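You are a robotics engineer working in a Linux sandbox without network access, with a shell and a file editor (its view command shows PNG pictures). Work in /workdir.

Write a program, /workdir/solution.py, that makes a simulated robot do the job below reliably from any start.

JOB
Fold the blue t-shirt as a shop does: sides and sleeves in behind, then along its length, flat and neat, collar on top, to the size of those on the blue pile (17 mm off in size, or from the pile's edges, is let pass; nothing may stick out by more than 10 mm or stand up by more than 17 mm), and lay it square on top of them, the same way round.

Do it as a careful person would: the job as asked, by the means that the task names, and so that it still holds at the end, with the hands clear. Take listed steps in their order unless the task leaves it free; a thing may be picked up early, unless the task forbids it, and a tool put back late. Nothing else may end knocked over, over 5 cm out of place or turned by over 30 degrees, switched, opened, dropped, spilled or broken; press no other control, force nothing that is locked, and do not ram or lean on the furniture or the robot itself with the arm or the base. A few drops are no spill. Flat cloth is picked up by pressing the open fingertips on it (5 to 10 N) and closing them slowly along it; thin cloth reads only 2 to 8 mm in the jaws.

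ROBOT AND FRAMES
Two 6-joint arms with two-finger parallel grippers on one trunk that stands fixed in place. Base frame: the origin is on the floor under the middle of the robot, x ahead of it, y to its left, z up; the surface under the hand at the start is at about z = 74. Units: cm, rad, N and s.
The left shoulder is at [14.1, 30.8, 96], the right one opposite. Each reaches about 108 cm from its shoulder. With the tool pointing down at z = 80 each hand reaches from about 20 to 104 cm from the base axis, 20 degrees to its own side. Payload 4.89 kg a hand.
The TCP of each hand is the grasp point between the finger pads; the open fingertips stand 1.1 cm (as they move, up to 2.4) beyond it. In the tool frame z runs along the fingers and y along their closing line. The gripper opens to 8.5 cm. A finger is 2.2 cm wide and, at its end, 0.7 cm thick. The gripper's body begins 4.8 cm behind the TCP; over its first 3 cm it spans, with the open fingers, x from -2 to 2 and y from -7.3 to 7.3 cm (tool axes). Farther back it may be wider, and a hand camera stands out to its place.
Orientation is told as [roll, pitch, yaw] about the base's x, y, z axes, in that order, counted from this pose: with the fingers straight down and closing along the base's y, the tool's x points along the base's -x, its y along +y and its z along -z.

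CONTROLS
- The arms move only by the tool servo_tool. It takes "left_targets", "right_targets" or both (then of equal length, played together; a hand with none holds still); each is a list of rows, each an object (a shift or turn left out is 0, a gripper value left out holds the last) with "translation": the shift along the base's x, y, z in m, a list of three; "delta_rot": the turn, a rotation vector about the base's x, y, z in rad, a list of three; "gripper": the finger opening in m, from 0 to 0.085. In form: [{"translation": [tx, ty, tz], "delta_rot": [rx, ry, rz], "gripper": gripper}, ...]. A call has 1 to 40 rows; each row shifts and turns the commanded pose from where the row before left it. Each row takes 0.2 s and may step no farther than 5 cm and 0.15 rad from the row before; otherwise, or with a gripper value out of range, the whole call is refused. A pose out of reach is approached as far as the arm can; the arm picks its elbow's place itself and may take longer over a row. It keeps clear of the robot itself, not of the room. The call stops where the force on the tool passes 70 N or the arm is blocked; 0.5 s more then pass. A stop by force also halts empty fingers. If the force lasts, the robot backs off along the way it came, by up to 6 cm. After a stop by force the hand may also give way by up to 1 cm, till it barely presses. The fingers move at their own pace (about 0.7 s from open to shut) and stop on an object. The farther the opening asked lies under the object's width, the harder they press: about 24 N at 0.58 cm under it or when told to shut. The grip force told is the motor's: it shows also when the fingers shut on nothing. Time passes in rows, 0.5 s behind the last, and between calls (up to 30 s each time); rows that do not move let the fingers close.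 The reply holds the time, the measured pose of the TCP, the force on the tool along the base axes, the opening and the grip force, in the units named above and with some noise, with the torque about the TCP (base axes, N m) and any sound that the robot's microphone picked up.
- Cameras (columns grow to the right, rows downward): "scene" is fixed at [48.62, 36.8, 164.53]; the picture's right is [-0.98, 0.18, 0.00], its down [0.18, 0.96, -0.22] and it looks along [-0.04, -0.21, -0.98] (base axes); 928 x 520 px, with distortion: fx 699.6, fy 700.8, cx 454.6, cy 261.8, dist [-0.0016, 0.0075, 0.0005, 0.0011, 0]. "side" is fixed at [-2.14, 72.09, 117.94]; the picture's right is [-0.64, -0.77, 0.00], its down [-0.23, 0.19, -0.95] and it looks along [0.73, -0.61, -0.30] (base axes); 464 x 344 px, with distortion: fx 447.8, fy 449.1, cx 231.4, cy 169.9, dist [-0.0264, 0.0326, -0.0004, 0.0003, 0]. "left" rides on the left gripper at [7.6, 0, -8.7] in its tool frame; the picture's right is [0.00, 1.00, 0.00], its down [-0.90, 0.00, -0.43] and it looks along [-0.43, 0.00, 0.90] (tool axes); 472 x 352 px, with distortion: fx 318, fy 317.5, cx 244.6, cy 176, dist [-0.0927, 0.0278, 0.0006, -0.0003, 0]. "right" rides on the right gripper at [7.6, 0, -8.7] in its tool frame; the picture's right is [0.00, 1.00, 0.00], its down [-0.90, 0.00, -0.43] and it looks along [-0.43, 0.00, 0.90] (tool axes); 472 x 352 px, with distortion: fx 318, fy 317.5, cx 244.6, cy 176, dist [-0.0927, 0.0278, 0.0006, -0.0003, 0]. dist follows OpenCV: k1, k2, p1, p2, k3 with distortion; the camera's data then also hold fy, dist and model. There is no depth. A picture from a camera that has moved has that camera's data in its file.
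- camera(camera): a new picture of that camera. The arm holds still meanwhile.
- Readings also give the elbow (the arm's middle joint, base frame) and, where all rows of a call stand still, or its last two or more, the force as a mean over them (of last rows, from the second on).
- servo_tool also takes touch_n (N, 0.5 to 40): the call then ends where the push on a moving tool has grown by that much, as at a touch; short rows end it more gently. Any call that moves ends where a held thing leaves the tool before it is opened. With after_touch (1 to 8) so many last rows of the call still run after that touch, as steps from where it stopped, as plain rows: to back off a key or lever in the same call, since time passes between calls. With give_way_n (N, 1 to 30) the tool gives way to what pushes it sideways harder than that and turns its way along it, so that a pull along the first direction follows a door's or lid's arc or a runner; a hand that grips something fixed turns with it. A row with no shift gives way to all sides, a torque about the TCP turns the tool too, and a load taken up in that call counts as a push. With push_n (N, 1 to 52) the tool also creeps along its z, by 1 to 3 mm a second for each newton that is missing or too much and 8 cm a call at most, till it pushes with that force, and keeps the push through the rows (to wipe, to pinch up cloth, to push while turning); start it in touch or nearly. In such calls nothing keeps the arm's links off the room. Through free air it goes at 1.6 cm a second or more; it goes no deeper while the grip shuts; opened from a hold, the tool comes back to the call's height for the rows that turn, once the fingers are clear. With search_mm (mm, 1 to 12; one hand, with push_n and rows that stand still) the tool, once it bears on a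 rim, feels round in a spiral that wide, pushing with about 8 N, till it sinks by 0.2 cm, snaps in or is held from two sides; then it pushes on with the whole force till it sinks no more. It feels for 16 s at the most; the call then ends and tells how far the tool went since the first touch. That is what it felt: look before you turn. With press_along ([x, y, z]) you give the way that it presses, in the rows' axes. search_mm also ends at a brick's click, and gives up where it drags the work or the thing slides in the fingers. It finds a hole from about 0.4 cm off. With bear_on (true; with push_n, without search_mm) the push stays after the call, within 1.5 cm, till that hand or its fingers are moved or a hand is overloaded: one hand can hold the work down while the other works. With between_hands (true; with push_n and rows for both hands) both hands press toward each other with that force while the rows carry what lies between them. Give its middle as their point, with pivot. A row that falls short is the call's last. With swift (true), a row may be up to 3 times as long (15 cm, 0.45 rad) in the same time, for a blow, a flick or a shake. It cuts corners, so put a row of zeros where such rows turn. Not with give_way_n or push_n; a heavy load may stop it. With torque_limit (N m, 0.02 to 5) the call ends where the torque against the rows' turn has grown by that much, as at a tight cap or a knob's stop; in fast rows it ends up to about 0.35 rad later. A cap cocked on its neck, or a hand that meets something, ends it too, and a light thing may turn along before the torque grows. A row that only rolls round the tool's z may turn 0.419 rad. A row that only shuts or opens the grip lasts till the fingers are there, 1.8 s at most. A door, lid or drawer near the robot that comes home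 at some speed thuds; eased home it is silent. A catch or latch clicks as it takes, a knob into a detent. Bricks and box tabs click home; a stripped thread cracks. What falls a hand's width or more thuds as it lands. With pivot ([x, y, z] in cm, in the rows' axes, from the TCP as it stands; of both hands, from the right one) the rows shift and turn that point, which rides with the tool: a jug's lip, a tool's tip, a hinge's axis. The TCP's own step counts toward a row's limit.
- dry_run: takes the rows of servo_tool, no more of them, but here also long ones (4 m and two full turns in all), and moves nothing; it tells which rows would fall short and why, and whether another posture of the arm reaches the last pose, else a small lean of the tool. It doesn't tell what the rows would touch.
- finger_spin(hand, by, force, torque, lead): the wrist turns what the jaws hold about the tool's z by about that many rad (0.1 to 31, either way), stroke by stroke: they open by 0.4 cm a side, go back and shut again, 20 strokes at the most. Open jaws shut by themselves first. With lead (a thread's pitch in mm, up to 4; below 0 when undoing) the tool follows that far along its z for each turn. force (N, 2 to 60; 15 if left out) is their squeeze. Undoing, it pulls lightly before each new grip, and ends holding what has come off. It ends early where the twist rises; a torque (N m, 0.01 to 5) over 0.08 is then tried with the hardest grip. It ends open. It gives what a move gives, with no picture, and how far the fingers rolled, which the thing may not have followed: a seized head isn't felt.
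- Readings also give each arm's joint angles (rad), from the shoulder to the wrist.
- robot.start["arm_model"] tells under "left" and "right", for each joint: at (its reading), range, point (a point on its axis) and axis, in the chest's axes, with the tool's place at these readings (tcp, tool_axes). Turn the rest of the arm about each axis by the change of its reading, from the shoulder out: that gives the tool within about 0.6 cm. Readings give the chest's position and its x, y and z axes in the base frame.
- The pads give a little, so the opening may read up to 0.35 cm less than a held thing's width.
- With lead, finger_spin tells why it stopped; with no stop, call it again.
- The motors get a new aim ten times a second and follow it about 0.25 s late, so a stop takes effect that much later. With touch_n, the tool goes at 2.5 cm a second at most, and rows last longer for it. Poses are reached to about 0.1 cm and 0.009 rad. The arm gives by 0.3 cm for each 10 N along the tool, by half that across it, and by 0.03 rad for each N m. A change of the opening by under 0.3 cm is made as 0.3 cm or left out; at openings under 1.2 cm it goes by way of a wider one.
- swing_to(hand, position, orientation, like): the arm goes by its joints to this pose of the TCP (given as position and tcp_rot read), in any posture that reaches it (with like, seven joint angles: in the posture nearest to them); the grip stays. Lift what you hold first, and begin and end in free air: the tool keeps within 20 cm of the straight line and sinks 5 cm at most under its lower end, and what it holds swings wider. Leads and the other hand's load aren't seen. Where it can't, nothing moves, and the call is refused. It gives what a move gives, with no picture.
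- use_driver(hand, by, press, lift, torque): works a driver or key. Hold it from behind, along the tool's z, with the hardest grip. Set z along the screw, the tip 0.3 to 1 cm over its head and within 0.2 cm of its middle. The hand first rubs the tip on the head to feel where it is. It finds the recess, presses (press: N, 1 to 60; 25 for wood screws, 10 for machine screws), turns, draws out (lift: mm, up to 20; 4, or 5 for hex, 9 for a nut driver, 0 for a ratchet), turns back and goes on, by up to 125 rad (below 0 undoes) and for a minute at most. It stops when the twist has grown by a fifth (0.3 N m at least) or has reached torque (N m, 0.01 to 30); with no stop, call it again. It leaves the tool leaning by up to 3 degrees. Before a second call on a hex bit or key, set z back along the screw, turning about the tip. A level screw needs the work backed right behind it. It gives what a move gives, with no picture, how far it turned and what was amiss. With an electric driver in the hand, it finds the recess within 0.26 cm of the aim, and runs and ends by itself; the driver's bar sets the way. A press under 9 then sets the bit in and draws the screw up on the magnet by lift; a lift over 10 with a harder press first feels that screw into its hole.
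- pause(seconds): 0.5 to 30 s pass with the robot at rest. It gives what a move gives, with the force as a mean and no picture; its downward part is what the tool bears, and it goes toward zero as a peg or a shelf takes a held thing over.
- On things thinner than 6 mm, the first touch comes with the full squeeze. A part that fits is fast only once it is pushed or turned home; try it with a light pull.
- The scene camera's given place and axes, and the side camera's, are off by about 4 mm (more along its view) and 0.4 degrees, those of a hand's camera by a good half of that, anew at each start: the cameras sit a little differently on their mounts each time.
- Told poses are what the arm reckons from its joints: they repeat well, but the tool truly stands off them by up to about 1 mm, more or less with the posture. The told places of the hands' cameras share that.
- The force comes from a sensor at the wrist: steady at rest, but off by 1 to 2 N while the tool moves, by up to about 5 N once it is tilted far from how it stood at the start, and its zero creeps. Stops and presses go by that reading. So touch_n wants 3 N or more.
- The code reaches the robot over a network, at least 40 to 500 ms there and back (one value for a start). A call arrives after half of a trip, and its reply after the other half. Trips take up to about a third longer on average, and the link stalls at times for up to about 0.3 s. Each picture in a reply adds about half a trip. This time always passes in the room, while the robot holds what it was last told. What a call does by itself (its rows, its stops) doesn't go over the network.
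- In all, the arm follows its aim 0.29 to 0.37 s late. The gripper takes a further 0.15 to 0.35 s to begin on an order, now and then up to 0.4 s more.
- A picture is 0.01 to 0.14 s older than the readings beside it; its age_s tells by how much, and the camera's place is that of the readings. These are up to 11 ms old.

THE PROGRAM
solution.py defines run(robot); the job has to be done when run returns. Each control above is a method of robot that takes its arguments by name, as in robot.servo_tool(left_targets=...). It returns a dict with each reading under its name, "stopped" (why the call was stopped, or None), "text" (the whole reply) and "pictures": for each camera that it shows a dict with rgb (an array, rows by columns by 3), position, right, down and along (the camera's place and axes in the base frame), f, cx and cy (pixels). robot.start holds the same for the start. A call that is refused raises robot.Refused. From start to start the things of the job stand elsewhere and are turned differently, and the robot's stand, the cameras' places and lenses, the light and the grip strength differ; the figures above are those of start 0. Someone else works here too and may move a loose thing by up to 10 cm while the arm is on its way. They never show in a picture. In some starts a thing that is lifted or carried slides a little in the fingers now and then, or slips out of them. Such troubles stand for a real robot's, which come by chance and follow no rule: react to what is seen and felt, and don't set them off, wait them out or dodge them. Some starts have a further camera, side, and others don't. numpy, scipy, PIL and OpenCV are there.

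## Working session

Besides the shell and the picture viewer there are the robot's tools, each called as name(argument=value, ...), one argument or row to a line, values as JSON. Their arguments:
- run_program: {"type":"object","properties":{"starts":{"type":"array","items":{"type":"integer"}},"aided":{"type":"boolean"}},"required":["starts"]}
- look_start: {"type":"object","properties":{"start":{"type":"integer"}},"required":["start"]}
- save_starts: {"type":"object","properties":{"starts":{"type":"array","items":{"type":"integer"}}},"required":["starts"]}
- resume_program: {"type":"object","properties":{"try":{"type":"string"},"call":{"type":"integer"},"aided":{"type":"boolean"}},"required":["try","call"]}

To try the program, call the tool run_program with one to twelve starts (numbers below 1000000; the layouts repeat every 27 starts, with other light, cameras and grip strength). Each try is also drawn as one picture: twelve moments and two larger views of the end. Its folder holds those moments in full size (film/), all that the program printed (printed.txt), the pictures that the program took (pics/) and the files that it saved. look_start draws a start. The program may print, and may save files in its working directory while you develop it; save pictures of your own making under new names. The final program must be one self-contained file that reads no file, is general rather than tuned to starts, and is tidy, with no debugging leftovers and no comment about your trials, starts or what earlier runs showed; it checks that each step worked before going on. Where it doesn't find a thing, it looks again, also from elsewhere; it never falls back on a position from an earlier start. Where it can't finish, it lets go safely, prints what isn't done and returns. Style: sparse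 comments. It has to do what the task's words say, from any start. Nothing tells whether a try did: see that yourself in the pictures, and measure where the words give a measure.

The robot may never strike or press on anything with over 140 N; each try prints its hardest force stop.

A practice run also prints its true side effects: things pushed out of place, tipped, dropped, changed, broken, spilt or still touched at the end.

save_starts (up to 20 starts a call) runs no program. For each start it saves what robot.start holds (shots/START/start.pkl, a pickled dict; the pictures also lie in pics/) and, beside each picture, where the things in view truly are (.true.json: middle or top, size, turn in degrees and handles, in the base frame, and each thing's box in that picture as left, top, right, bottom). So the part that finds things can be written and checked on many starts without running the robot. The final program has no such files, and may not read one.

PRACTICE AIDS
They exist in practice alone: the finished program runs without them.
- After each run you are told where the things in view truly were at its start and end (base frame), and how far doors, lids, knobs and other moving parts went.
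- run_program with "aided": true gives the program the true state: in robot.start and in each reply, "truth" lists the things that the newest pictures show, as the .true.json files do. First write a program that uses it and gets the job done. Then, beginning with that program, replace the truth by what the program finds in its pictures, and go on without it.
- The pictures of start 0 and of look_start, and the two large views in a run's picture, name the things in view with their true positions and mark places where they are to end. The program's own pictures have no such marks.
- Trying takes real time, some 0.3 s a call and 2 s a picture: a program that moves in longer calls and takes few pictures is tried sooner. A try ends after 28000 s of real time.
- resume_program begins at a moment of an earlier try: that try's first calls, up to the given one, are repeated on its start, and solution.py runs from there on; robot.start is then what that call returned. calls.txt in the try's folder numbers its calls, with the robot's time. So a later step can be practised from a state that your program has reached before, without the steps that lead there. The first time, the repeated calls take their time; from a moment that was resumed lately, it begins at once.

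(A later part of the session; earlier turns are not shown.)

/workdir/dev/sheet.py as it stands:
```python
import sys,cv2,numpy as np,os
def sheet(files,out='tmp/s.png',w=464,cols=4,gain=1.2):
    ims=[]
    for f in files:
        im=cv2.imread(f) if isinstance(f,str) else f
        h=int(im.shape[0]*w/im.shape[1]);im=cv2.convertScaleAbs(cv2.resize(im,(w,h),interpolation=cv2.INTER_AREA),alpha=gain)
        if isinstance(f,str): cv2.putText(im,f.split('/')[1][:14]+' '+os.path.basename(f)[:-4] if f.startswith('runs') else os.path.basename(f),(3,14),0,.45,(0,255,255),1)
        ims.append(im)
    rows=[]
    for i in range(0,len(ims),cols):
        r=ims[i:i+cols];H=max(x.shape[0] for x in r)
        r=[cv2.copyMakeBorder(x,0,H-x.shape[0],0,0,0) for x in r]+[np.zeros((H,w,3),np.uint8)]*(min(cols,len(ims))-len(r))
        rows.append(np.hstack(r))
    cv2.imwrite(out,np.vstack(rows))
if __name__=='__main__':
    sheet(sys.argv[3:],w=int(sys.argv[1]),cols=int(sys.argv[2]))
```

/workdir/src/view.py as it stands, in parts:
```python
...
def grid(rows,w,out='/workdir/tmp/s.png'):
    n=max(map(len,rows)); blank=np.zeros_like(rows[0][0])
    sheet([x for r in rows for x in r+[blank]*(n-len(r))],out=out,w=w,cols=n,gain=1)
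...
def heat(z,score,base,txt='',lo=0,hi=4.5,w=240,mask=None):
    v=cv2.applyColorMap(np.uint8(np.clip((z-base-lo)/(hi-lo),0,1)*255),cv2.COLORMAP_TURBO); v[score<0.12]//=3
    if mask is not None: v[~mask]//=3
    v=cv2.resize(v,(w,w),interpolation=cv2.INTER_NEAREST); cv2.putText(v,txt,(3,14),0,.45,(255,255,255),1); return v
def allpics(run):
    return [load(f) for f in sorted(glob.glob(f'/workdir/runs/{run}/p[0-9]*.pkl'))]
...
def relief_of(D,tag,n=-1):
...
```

View /workdir/runs/016_start77/film.png

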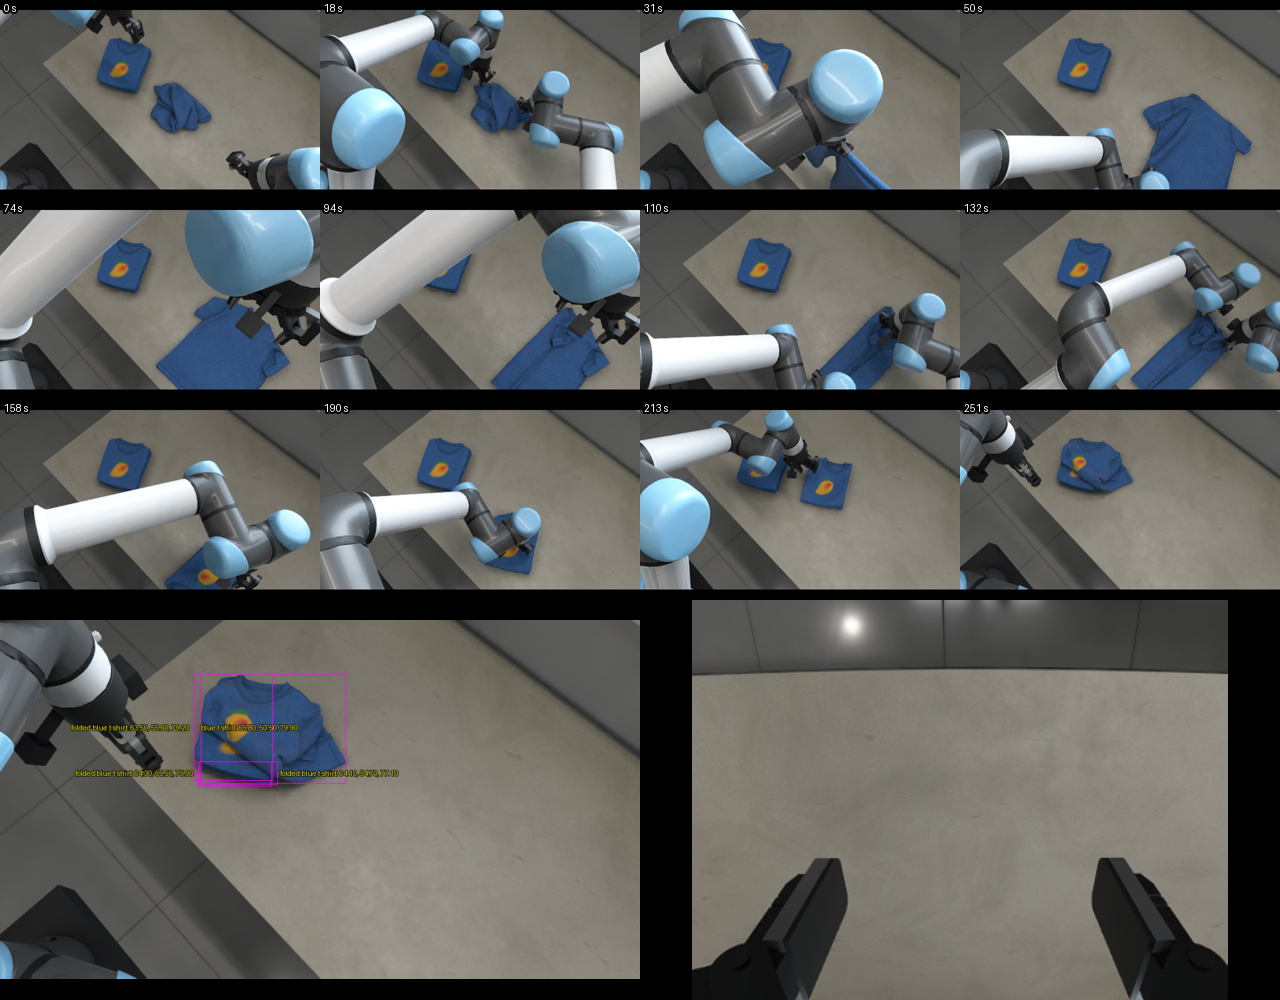

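```bash
cd /workdir; grep -n "push_n" runs/00[2-9]*/solution.py runs/01[0-3]*/solution.py | cut -c1-220 | sort -u -t: -k3 | head -20; grep -h "push_n" runs/002_start1/printed.txt runs/004_start4/log.txt runs/005_start4/log.txt 2>/dev/null | cut -c1-420 | head -12; ls dev; grep -h push_n runs/016_start54/log.txt | cut -c1-400; sed -n 1,12p runs/016_start54/calls.txt | cut -c1-200
```

```text
runs/006_start0/solution.py:366:            rig.servo({h: [tiny] * 3 + shut for h in poses}, push_n=push, press_along=[0, 0, -1])
runs/005_start13/solution.py:117:    g.servo(**{h + "_targets": rows for h in pts}, push_n=7)
runs/009_start4/solution.py:563:    rig.move({"left": way}, speed=2.0, push_n=push)
runs/012_start4/solution.py:619:    rig.move({"left": way}, speed=3.0, push_n=push)
base.py
c_job_014.py
c_job_015.py
devtools.py
e1.py
e2.py
e3.py
e4.py
e5.py
e6.py
e7.py
e8.py
hook.py
mk.sh
mock.py
sheet.py
skills.py
skills2.py
view.py
vision.py
x.py
[2140] #90 t=184.9 n=29 {'push_n': 4.0, 'press_along': [0, 0, -1]} ('l', [50.07, 14.29, 76.09], 8.57, [-0.7, 0.0, 5.2])
[2327] #98 t=206.4 n=30 {'push_n': 4.0, 'press_along': [0, 0, -1]} ('l', [81.65, 81.53, 76.03], 8.61, [0.4, -1.8, 3.8])
1 2.2 s servo_tool
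2 2.4 s camera
3 2.7 s camera
4 5.3 s servo_tool
5 5.4 s camera
6 7.2 s servo_tool
7 7.4 s camera
8 9.0 s servo_tool
9 9.2 s camera
10 12.0 s servo_tool
11 12.1 s camera
12 17.2 s servo_tool
```

```bash
cd /workdir; sed -n 345,385p runs/006_start0/solution.py; grep -h push_n runs/006_start*/log.txt runs/005_start*/log.txt runs/006_start*/printed.txt 2>/dev/null | cut -c1-330 | head -24; ls runs/006_start0; grep -B2 -A1 push_n runs/006_start0/log.txt | cut -c1-250 | head -30
```

```text
        """The best way to share two (place, closing line) spots between the hands: cost, poses, spot of each hand."""
        best = (np.inf, None, None)
        for order in ((0, 1), (1, 0)):
            options = [self.pinch_poses(hand, *spots[i], opening)[:14] for hand, i in zip(HANDS, order)]
            crossed = 0.03 * (spots[order[1]][0][1] - spots[order[0]][0][1])
            for (a, left), (b, right) in sorted(itertools.product(*options), key=lambda c: c[0][0] + c[1][0]):
                if a + b + crossed > best[0]:
                    break
                poses = {"left": left, "right": right}
                if self.rig.clearance(poses) > 1.5:
                    best = (a + b + crossed, poses, dict(zip(HANDS, order)))
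                    break
        return best

    def pinch(self, poses, opening, push=7.0, mode=0):
        rig = self.rig
        self.travel({h: (p + 6 * UP, R) for h, (p, R) in poses.items()}, grip=opening)
        tiny = {"translation": [0, 0, 1e-5]}
        shut = [dict(tiny, gripper=w / 100) for w in np.linspace(opening, 0, 6)[1:]] + [tiny] * 2
        if mode == 0:
            rig.move({h: [(p + 0.5 * UP, R)] for h, (p, R) in poses.items()}, speed=2.5)
            rig.servo({h: [tiny] * 3 + shut for h in poses}, push_n=push, press_along=[0, 0, -1])
        else:
            rig.move({h: [(p + 1.0 * UP, R), (p + 0.2 * UP, R)] for h, (p, R) in poses.items()}, speed=2.5)
            rig.servo({h: shut for h in poses})

    def carrying(self, hand, p, R, lean=(0, 0)):
        """R set upright, closing along x or y, whichever is nearer, leant as asked and as reach demands."""
        return p, self.rig.reaching(hand, p, pointing([lean[0], lean[1], -1], R))

    def hang_and_lay(self, yaws, way, length, width=None, inward=0.0):
        rig = self.rig
        x0, y0 = self.spot
        held = {h: rig.pose(h)[0] for h in HANDS}
        apart = np.linalg.norm(held["left"] - held["right"])
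        end = x0 + way * 19
        begin = end - way * (length + 9)
        top = self.table + length + 5

        def both(x, z, span, lean=0.0):
            return {h: self.carrying(h, np.array([x, y0 + SIDE[h] * span / 2, z]), yaws[h], (lean, -SIDE[h] * inward)) for h in HANDS}
[ 261] #5 t=18.7 n=10 {'push_n': 7.0, 'press_along': [0, 0, -1]} ('l', [54.99, 46.84, 76.8], 0.63, [-0.7, -0.8, 7.0]) ('r', [73.23, 29.74, 76.93], 0.63, [-1.7, 0.2, 7.3])
[ 595] #15 t=50.8 n=10 {'push_n': 7.0, 'press_along': [0, 0, -1]} ('l', [44.91, 1.28, 76.68], 0.78, [0.8, 0.0, 7.0]) ('r', [53.39, -17.68, 76.6], 0.3, [0.9, -0.5, 7.0])
[ 270] #5 t=18.0 n=10 {'push_n': 7.0, 'press_along': [0, 0, -1]} ('l', [80.2, 6.82, 76.76], 0.52, [2.0, -0.6, 7.0]) ('r', [88.47, -17.12, 76.76], 0.28, [0.4, 1.0, 7.2])
[ 656] #15 t=51.9 n=10 {'push_n': 7.0, 'press_along': [0, 0, -1]} ('l', [58.42, -3.12, 76.61], 0.28, [-0.9, 0.4, 8.8]) ('r', [68.33, -23.02, 76.61], 0.56, [-0.1, 0.9, 6.4])
[ 159] #5 t=12.3 n=10 {'push_n': 7.0, 'press_along': [0, 0, -1]} ('l', [59.47, 22.65, 76.83], 0.23, [0.6, 0.6, 6.6]) ('r', [71.99, 1.01, 76.78], 0.26, [-0.2, -0.7, 6.1])
[ 555] #15 t=45.0 n=10 {'push_n': 7.0, 'press_along': [0, 0, -1]} ('l', [42.15, 4.81, 76.66], 0.33, [0.4, -0.3, 7.5]) ('r', [53.76, -18.4, 76.56], 0.76, [1.2, 0.0, 7.1])
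[ 261] #5 t=18.2 n=10 {'push_n': 7.0, 'press_along': [0, 0, -1]} ('l', [62.09, 6.07, 76.73], 0.72, [0.6, -1.4, 6.8]) ('r', [69.43, -17.69, 76.93], 0.36, [-0.5, 1.2, 7.1])
[ 614] #15 t=47.8 n=10 {'push_n': 7.0, 'press_along': [0, 0, -1]} ('l', [78.11, -9.46, 76.64], 0.43, [-1.1, 0.7, 7.0]) ('r', [64.23, -25.97, 76.85], 0.89, [-1.3, 0.6, 7.1])
calls.txt
film
film.png
log.txt
p002.pkl
p012.pkl
p022.pkl
pics
printed.txt
solution.py
[  13] #3 t=8.3 n=19  ('l', [54.89, 46.8, 82.21], 4.03, [-0.2, -0.7, -0.2]) ('r', [73.34, 29.82, 82.45], 4.0, [-0.3, 0.2, -0.9])
[  30] #4 t=9.6 n=3  ('l', [54.97, 46.82, 76.8], 4.07, [-0.3, -0.3, 2.1]) ('r', [73.26, 29.75, 77.03], 4.0, [-0.2, -0.1, -0.3])
[ 261] #5 t=18.7 n=10 {'push_n': 7.0, 'press_along': [0, 0, -1]} ('l', [54.99, 46.84, 76.8], 0.63, [-0.7, -0.8, 7.0]) ('r', [73.23, 29.74, 76.93], 0.63, [-1.7, 0.2, 7.3])
[ 324] #6 t=22.6 n=15  ('l', [49.91, 12.53, 116.76], 0.3, [-0.5, 0.2, -0.7]) ('r', [49.91, -12.57, 116.51], 0.3, [0.4, 0.4, 0.0])
--
[ 457] #13 t=40.4 n=10  ('l', [44.76, 1.16, 82.33], 4.03, [-0.1, 0.1, -0.5]) ('r', [53.31, -17.73, 82.31], 4.03, [-0.6, 0.2, -0.1])
[ 465] #14 t=41.7 n=3  ('l', [44.88, 1.27, 76.71], 4.03, [-0.4, -0.4, 0.1]) ('r', [53.3, -17.72, 76.77], 4.03, [0.1, -0.1, 0.2])
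[ 595] #15 t=50.8 n=10 {'push_n': 7.0, 'press_along': [0, 0, -1]} ('l', [44.91, 1.28, 76.68], 0.78, [0.8, 0.0, 7.0]) ('r', [53.39, -17.68, 76.6], 0.3, [0.9, -0.5, 7.0])
[ 595] way -1 False True
```

```bash
cd /workdir; cat > tmp/a5.py <<'E'
import sys; sys.path.insert(0,'/workdir/src')
from view import *
rows=[]; w=300
for run in sys.argv[1:]:
    D=allpics(run); row=[]
    for tag in ('fold_length','line_up','check'):
        R=relief_of(D,tag)
        if R is None: row+=[np.zeros((w,w,3),np.uint8)]*2; continue
        z=np.where(R['m'],R['z'],0); i=np.unravel_index(ndi.median_filter(z,3).argmax(),z.shape)
        v=heat(R['z'],R['sc'],0,'%s med %.1f max %.1f T %.1f'%(run[-3:],np.median(z[R['m']]),z[i],R['top']),lo=1.2,hi=4.2,w=w,mask=R['m'])
        cv2.circle(v,(int(i[1]*w/z.shape[1]),int(i[0]*w/z.shape[0])),5,(255,255,255),1)
        g=np.ascontiguousarray(R['rgb'][...,::-1]); g=cv2.resize(cv2.convertScaleAbs(g,alpha=150/np.median(g[R['m']][:,0])*1.3),(w,w))
        row+=[g,v]
    rows.append(row)
grid(rows,w,'/workdir/tmp/s1.png')
E
python3 tmp/a5.py 016_start54 016_start79 016_start77 015_start0 015_start25
```

```text
(no output)
```

View /workdir/tmp/s1.png

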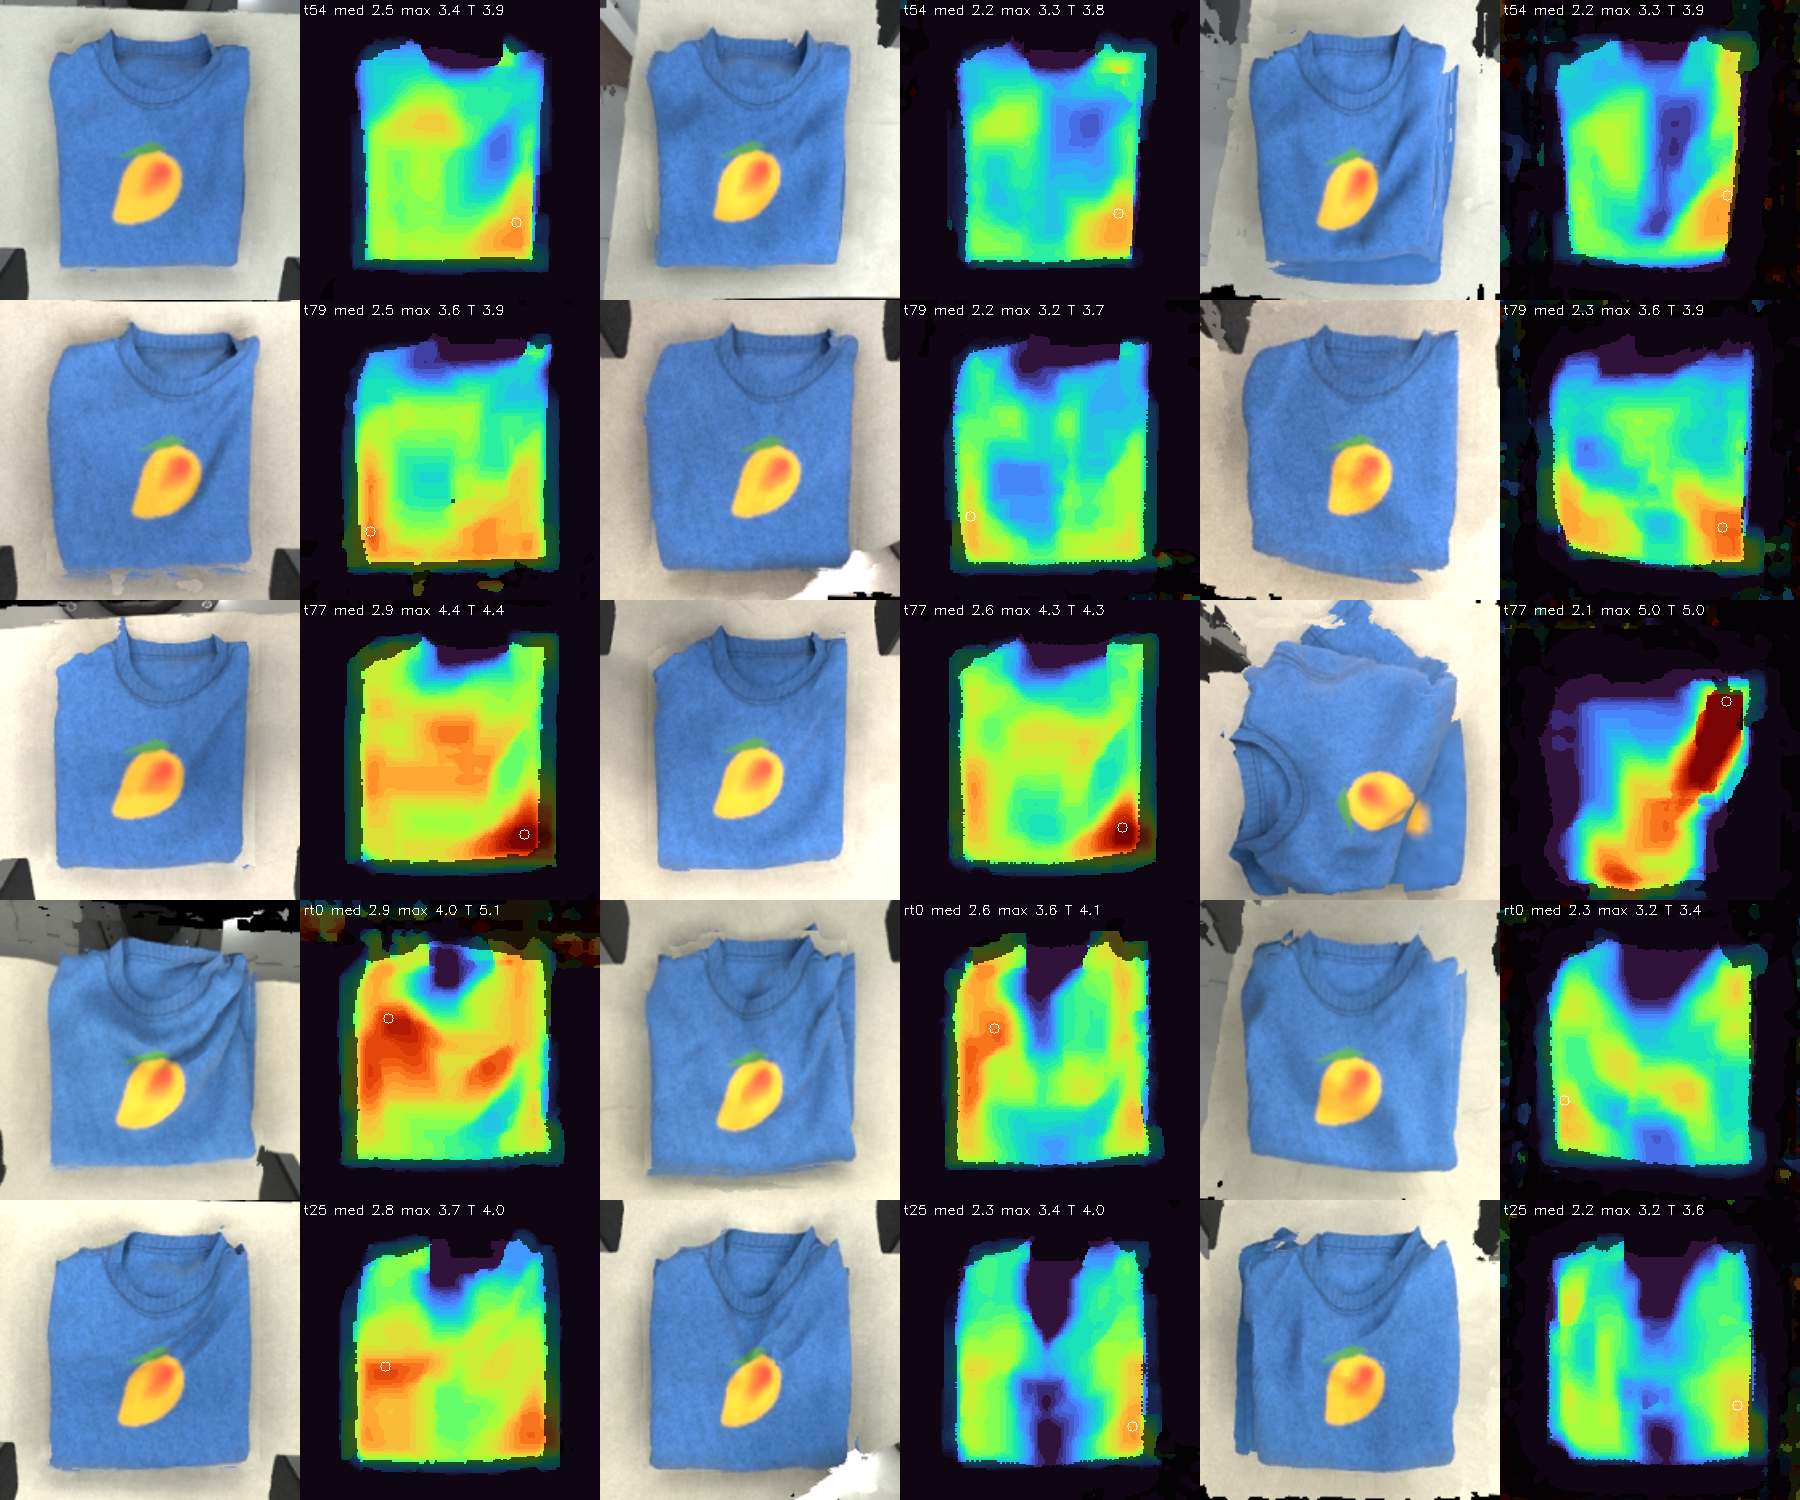

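```bash
cd /workdir/src; wc -l *.py; cat a_rig.py
```

```text
  313 a_rig.py
  164 b_sight.py
  548 c_job.py
   90 dev.py
  107 mock.py
   34 stereo.py
   26 v1.py
   75 view.py
 1357 total
"""Spreads a crumpled t-shirt, folds it as a shop does and lays it on the pile. Lengths are in cm."""
import itertools

import cv2
import numpy as np
from scipy import ndimage as ndi
from scipy.spatial.transform import Rotation as Rot

HANDS = ("left", "right")
SIDE = {"left": 1, "right": -1}
OTHER = {"left": "right", "right": "left"}
TABLE = 74.0
FREE_DEPTH = 68.0
OPEN = 8.5
UP = np.array([0.0, 0.0, 1.0])
AHEAD = np.array([1.0, 0.0])
DOWN = np.diag([-1.0, 1.0, -1.0])
CAMERA_AT = np.array([7.6, 0.0, -8.7])
CAMERA_AXES = np.array([[0, -0.902, -0.431], [1, 0, 0], [0, -0.431, 0.902]])
STILL = {"translation": [0.0, 0.0, 1e-5]}


class Trouble(Exception):
    pass


def norm(v):
    return np.linalg.norm(v, axis=-1)


def unit(v):
    v = np.asarray(v, float)
    return v / (norm(v) + 1e-12)


def perp(v):
    return np.array([-v[1], v[0]])


def heading(angle):
    return np.array([np.cos(angle), np.sin(angle)])


def bearing(v):
    return np.arctan2(v[1], v[0])


def wrap(angle):
    return (angle + np.pi) % (2 * np.pi) - np.pi


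def at(xy, z):
    return np.array([xy[0], xy[1], z], float)


def cross(a, b):
    return np.array([a[1] * b[2] - a[2] * b[1], a[2] * b[0] - a[0] * b[2], a[0] * b[1] - a[1] * b[0]])


def spin(axis, angle):
    return cv2.Rodrigues(unit(axis) * angle)[0]


def turn_between(R, S):
    return Rot.from_matrix(S @ R.T).as_rotvec()


def pointing(along, yaw=0.0):
    """The tool turned by yaw about the vertical, then leant the shortest way to point along."""
    along = unit(along)
    return spin(cross(-UP, along), np.arccos(np.clip(-along[2], -1, 1))) @ spin(UP, yaw) @ DOWN


def yaw_of(R):
    return bearing((DOWN @ pointing(R[:, 2]).T @ R)[:, 1]) - np.pi / 2


def tip_length(opening):
    return np.sqrt(5.75 ** 2 - (opening / 2 - 0.55) ** 2) - 3.3


def tip_pose(tip, R, opening=0.0):
    """The pose that sets the point between the fingertips on tip."""
    return tip - tip_length(opening) * R[:, 2], R


def footing(xy, R, opening=0.0):
    """The pose in which the fingertips stand on the table on either side of xy."""
    return tip_pose(at(xy, TABLE + 1.1 * abs(R[2, 0]) + (opening / 2 + 0.7) * abs(R[2, 1])), R, opening)


class Box:
    """A rectangle seen from above; u runs across it to the left, v along it toward the collar."""

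    def __init__(self, middle, along, width=0.0, length=0.0, top=TABLE):
        self.middle, self.along, self.across = np.asarray(middle, float), unit(along), perp(unit(along))
        self.width, self.length, self.top = width, length, top

    def local(self, xy):
        return (xy - self.middle) @ np.array([self.across, self.along]).T

    def place(self, u, v):
        return self.middle + u * self.across + v * self.along

    def turned(self, quarters):
        """The same rectangle with its axes turned to the right by no or one quarter turn."""
        return Box(self.middle, -self.across, self.length, self.width, self.top) if quarters else self

    def corners(self, margin=0.0):
        return np.array([self.place(u * (self.width / 2 + margin), v * (self.length / 2 + margin))
                         for u, v in ((1, 1), (1, -1), (-1, -1), (-1, 1))])

    def distance(self, points):
        outside = np.column_stack([abs(self.local(points[:, :2])), points[:, 2]])
        return norm(np.maximum(outside - [self.width / 2, self.length / 2, self.top], 0))


class Arm:
    """Closed-form model of one arm with its elbow up, for reach and clearance."""

    BALLS = ((7.0, 8), (5.0, 8), (5.5, 3), (5.0, 3), (4.8, 5), (2.4, 3), (2.8, 2), (1.6, 2))
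    RADII = np.concatenate([np.full(n, radius) for radius, n in BALLS])
    ROD = np.concatenate([np.full(n, i) for i, (_, n) in enumerate(BALLS)])
    SHARE = np.concatenate([np.linspace(0, 1, n) for _, n in BALLS])[:, None]
    HAND = np.array([[0, -3.8, -5.8], [0, 3.8, -5.8], [5, 0, -11], [8.3, 0, -10.3], [0, -1.5, 0], [0, 1.5, 0]])

    def __init__(self, hand, start):
        model = start["arm_model"][hand]
        point = np.array(model["point"]) + start["chest position"]
        across = unit(model["axis"][1])
        self.base = point[0]
        self.upper, self.fore = norm(cross(point[3] - point[1], across)), norm(cross(point[4] - point[3], across))
        self.offset = (point[5] - point[0]) @ across
        self.link = abs((point[6] - point[5]) @ unit(model["axis"][5]))
        self.tool = abs((np.array(model["tcp"]) + start["chest position"] - point[5]) @ unit(model["axis"][6]))

    def swing(self, p, R):
        d = (p - self.tool * R[:, 2] - self.base)[:2]
        return bearing(d) - np.arcsin(self.offset / max(norm(d), 28))

    def yaw(self, p, R):
        """The tool's yaw, counted so that it doesn't pass the last joint's stop."""
        swing = self.swing(p, R)
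        return swing + wrap(yaw_of(R) - swing)

    def balls(self, p, R):
        """Balls (x, y, z, radius) that fill the arm at this pose, or None if it is out of reach."""
        wrist = p - self.tool * R[:, 2]
        out = at(heading(self.swing(p, R)), 0)
        across = cross(UP, out)
        link = cross(R[:, 2], across)
        if norm((wrist - self.base)[:2]) < 28 or norm(link) < 0.4 or R[:, 0] @ unit(link) > 0.98:
            return None
        bend, inner = wrist - self.link * unit(link), self.offset * across
        fore = bend - inner
        run, rise = (fore - self.base) @ out, (fore - self.base)[2]
        span = np.hypot(run, rise)
        if not 20 < span < self.upper + self.fore - 1.0:
            return None
        lift = np.arctan2(rise, run) + np.arccos(
            (self.upper ** 2 + span ** 2 - self.fore ** 2) / (2 * self.upper * span))
        elbow = self.base + self.upper * (out * np.cos(lift) + UP * np.sin(lift))
        rods = np.vstack([self.base + inner, elbow + inner, elbow, fore, fore, bend, bend, wrist + 2 * unit(link),
                          wrist - 2 * R[:, 2], p - 9 * R[:, 2], p + self.HAND @ R.T]).reshape(-1, 2, 3)[self.ROD]
        return np.column_stack([rods[:, 0] + self.SHARE * (rods[:, 1] - rods[:, 0]), self.RADII])


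def gap(a, b):
    return (norm(a[:, None, :3] - b[None, :, :3]) - a[:, None, 3] - b[None, :, 3]).min()


class Rig:
    """Moves the two arms along ways, which are lists of poses (position, rotation)."""

    def __init__(self, robot):
        self.robot = robot
        self.last = robot.start
        self.arm = {hand: Arm(hand, robot.start) for hand in HANDS}
        self.wall = np.inf
        self.pile = None

    def pose(self, hand):
        R = Rot.from_euler("xyz", self.last[hand + "_tcp_rot"]).as_matrix() @ DOWN
        return np.array(self.last[hand + "_position"], float), R

    def push(self, hand):
        return self.last[hand + "_contact_force"][2]

    def holds(self, hand):
        return 0.08 < self.last[hand + "_opening"] < 2.5

    def picture(self, hand):
        return self.robot.camera(camera=hand)["pictures"][hand]

    def servo(self, rows, **options):
        self.last = self.robot.servo_tool(**{hand + "_targets": r for hand, r in rows.items()}, **options)

    def balls(self, hand, pose):
        """The arm's balls at a pose that it reaches without touching table, wall or pile, else None."""
        b = self.arm[hand].balls(*pose)
        if b is None or (b[:, 0] + b[:, 3]).max() > self.wall or (b[8:-2, 2] - b[8:-2, 3]).min() < TABLE + 0.5:
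            return None
        return b if self.pile is None or (self.pile.distance(b) - b[:, 3]).min() > 0.5 else None

    def reaching(self, hand, p, R):
        """The pose at p, leant from R just as far as the arm needs to get there."""
        axis = cross(at(p - self.arm[hand].base, 0), UP)
        for lean in sorted(np.arange(-20, 28) * 0.04, key=abs):
            pose = p, spin(axis, lean) @ R
            if self.balls(hand, pose) is not None:
                return pose
        return p, R

    def steps(self, ways, speed):
        """Cuts the ways into steps of one row each, the hands in time with each other."""
        steps = {hand: [self.pose(hand)] for hand in ways}
        for i in range(max(map(len, ways.values()))):
            legs = {hand: (steps[hand][-1], way[min(i, len(way) - 1)]) for hand, way in ways.items()}
            yaws = {hand: [self.arm[hand].yaw(*pose) for pose in leg] for hand, leg in legs.items()}
            n = np.ceil(max(max(norm(q - p) / speed, np.hypot(np.ptp(yaws[hand]), norm(S[:, 2] - R[:, 2])) / 0.135, 0.1)
                            for hand, ((p, R), (q, S)) in legs.items()))
            for share in np.arange(1, n + 1) / n:
                aims = {hand: self.reaching(hand, p + share * (q - p), pointing(
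                    R[:, 2] + share * (S[:, 2] - R[:, 2]), np.interp(share, (0, 1), yaws[hand])))
                    for hand, ((p, R), (q, S)) in legs.items()}
                turns = {hand: turn_between(steps[hand][-1][1], S) for hand, (_, S) in aims.items()}
                parts = int(max(map(norm, turns.values())) / 0.148) + 1
                for hand, turn in turns.items():
                    p, R = steps[hand][-1]
                    steps[hand] += [(p + k * (aims[hand][0] - p), spin(turn, k * norm(turn)) @ R)
                                    for k in np.arange(1, parts + 1) / parts]
        return steps

    def follow(self, steps, grip=None, **options):
        """Plays the steps and tells whether the hands got to their ends."""
        rows = {hand: [{"translation": ((q - p) / 100).tolist(), "delta_rot": turn_between(R, S).tolist()}
                       for (p, R), (q, S) in zip(way, way[1:])] for hand, way in steps.items()}
        if grip is not None:
            for hand in rows:
                rows[hand][0]["gripper"] = grip / 100
        for i in range(0, max(map(len, rows.values())), 40):
            self.servo({hand: r[i:i + 40] for hand, r in rows.items()}, **options)
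            ends = {hand: way[min(i + 40, len(way) - 1)][0] for hand, way in steps.items()}
            if self.last["stopped"] or any(norm((self.pose(hand)[0] - p) * [1, 1, 0.5]) > 1.5 for hand, p in ends.items()):
                return False
        return True

    def move(self, ways, speed=4.8, **options):
        return self.follow(self.steps(ways, speed), **options)

    def clearance(self, steps):
        least = np.inf
        for poses in zip(*steps.values()):
            balls = [self.balls(hand, pose) for hand, pose in zip(steps, poses)]
            least = min(least, -1.0 if any(b is None for b in balls) else gap(*balls))
        return least

    def home(self, hand, y=0.0):
        """A pose well to the hand's own side of y."""
        return np.array([42.0, SIDE[hand] * np.clip(SIDE[hand] * y + 48, 42, 100), TABLE + 38]), DOWN

    def park(self, hand, way):
        """Where the other hand waits while this one goes that way."""
        other = OTHER[hand]
        return self.home(other, SIDE[other] * max(SIDE[other] * p[1] for p, _ in way))

    def spares_other(self, hand, way):
        idle = self.arm[OTHER[hand]].balls(*self.park(hand, way))
        return all(gap(idle, self.arm[hand].balls(*pose)) > 1 for pose in way)

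    def travel(self, goals, grip=None):
        """Takes empty hands to these poses, over all that is on the table and past each other."""
        def over(poses):
            return {hand: (at(p, max(p[2], TABLE + 14.5)), R) for hand, (p, R) in poses.items()}

        def differ(a, b):
            return any(norm(a[hand][0] - b[hand][0]) > 0.3 or norm(a[hand][1] - b[hand][1]).max() > 0.03 for hand in a)

        for _ in range(3):
            now = {hand: self.pose(hand) for hand in HANDS}
            first, last = over(now), over({**now, **goals})
            homes = {hand: self.home(hand) for hand in HANDS}
            detours = [[], [{**first, "left": last["left"]}], [{**first, "right": last["right"]}], [homes]]
            best = -np.inf, None
            for detour in detours:
                stops = [now, first, *detour, last, {**last, **goals}]
                stops = [b for a, b in zip(stops, stops[1:]) if differ(a, b)] or stops[-1:]
                steps = self.steps({hand: [stop[hand] for stop in stops] for hand in HANDS}, 4.8)
                best = max(best, (self.clearance(steps), steps), key=lambda option: option[0])
                if best[0] > 1:
                    break
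            if self.follow(best[1], grip=grip):
                return
        raise Trouble("the arms can't get to their place")

    def choose(self, jobs):
        """Shares one or two jobs, each a list of (cost, way), between the hands: the cheapest ways that are free."""
        def free(hand, job):
            found = []
            for cost, way in sorted(job, key=lambda option: option[0]):
                balls = list(itertools.takewhile(lambda b: b is not None, (self.balls(hand, pose) for pose in way)))
                if len(balls) == len(way) and (len(jobs) > 1 or self.spares_other(hand, way)):
                    found.append((cost - 0.004 * SIDE[hand] * way[0][0][1], way, balls))
                if len(found) == (1 if len(jobs) == 1 else 20):
                    break
            return found

        options = [(order, combo) for order in itertools.permutations(HANDS, len(jobs))
                   for combo in itertools.product(*map(free, order, jobs))]
        for order, combo in sorted(options, key=lambda option: sum(o[0] for o in option[1])):
            if len(combo) == 1 or min(map(gap, combo[0][2], combo[1][2])) > 1.0:
                return {hand: o[1] for hand, o in zip(order, combo)}
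        return None
```

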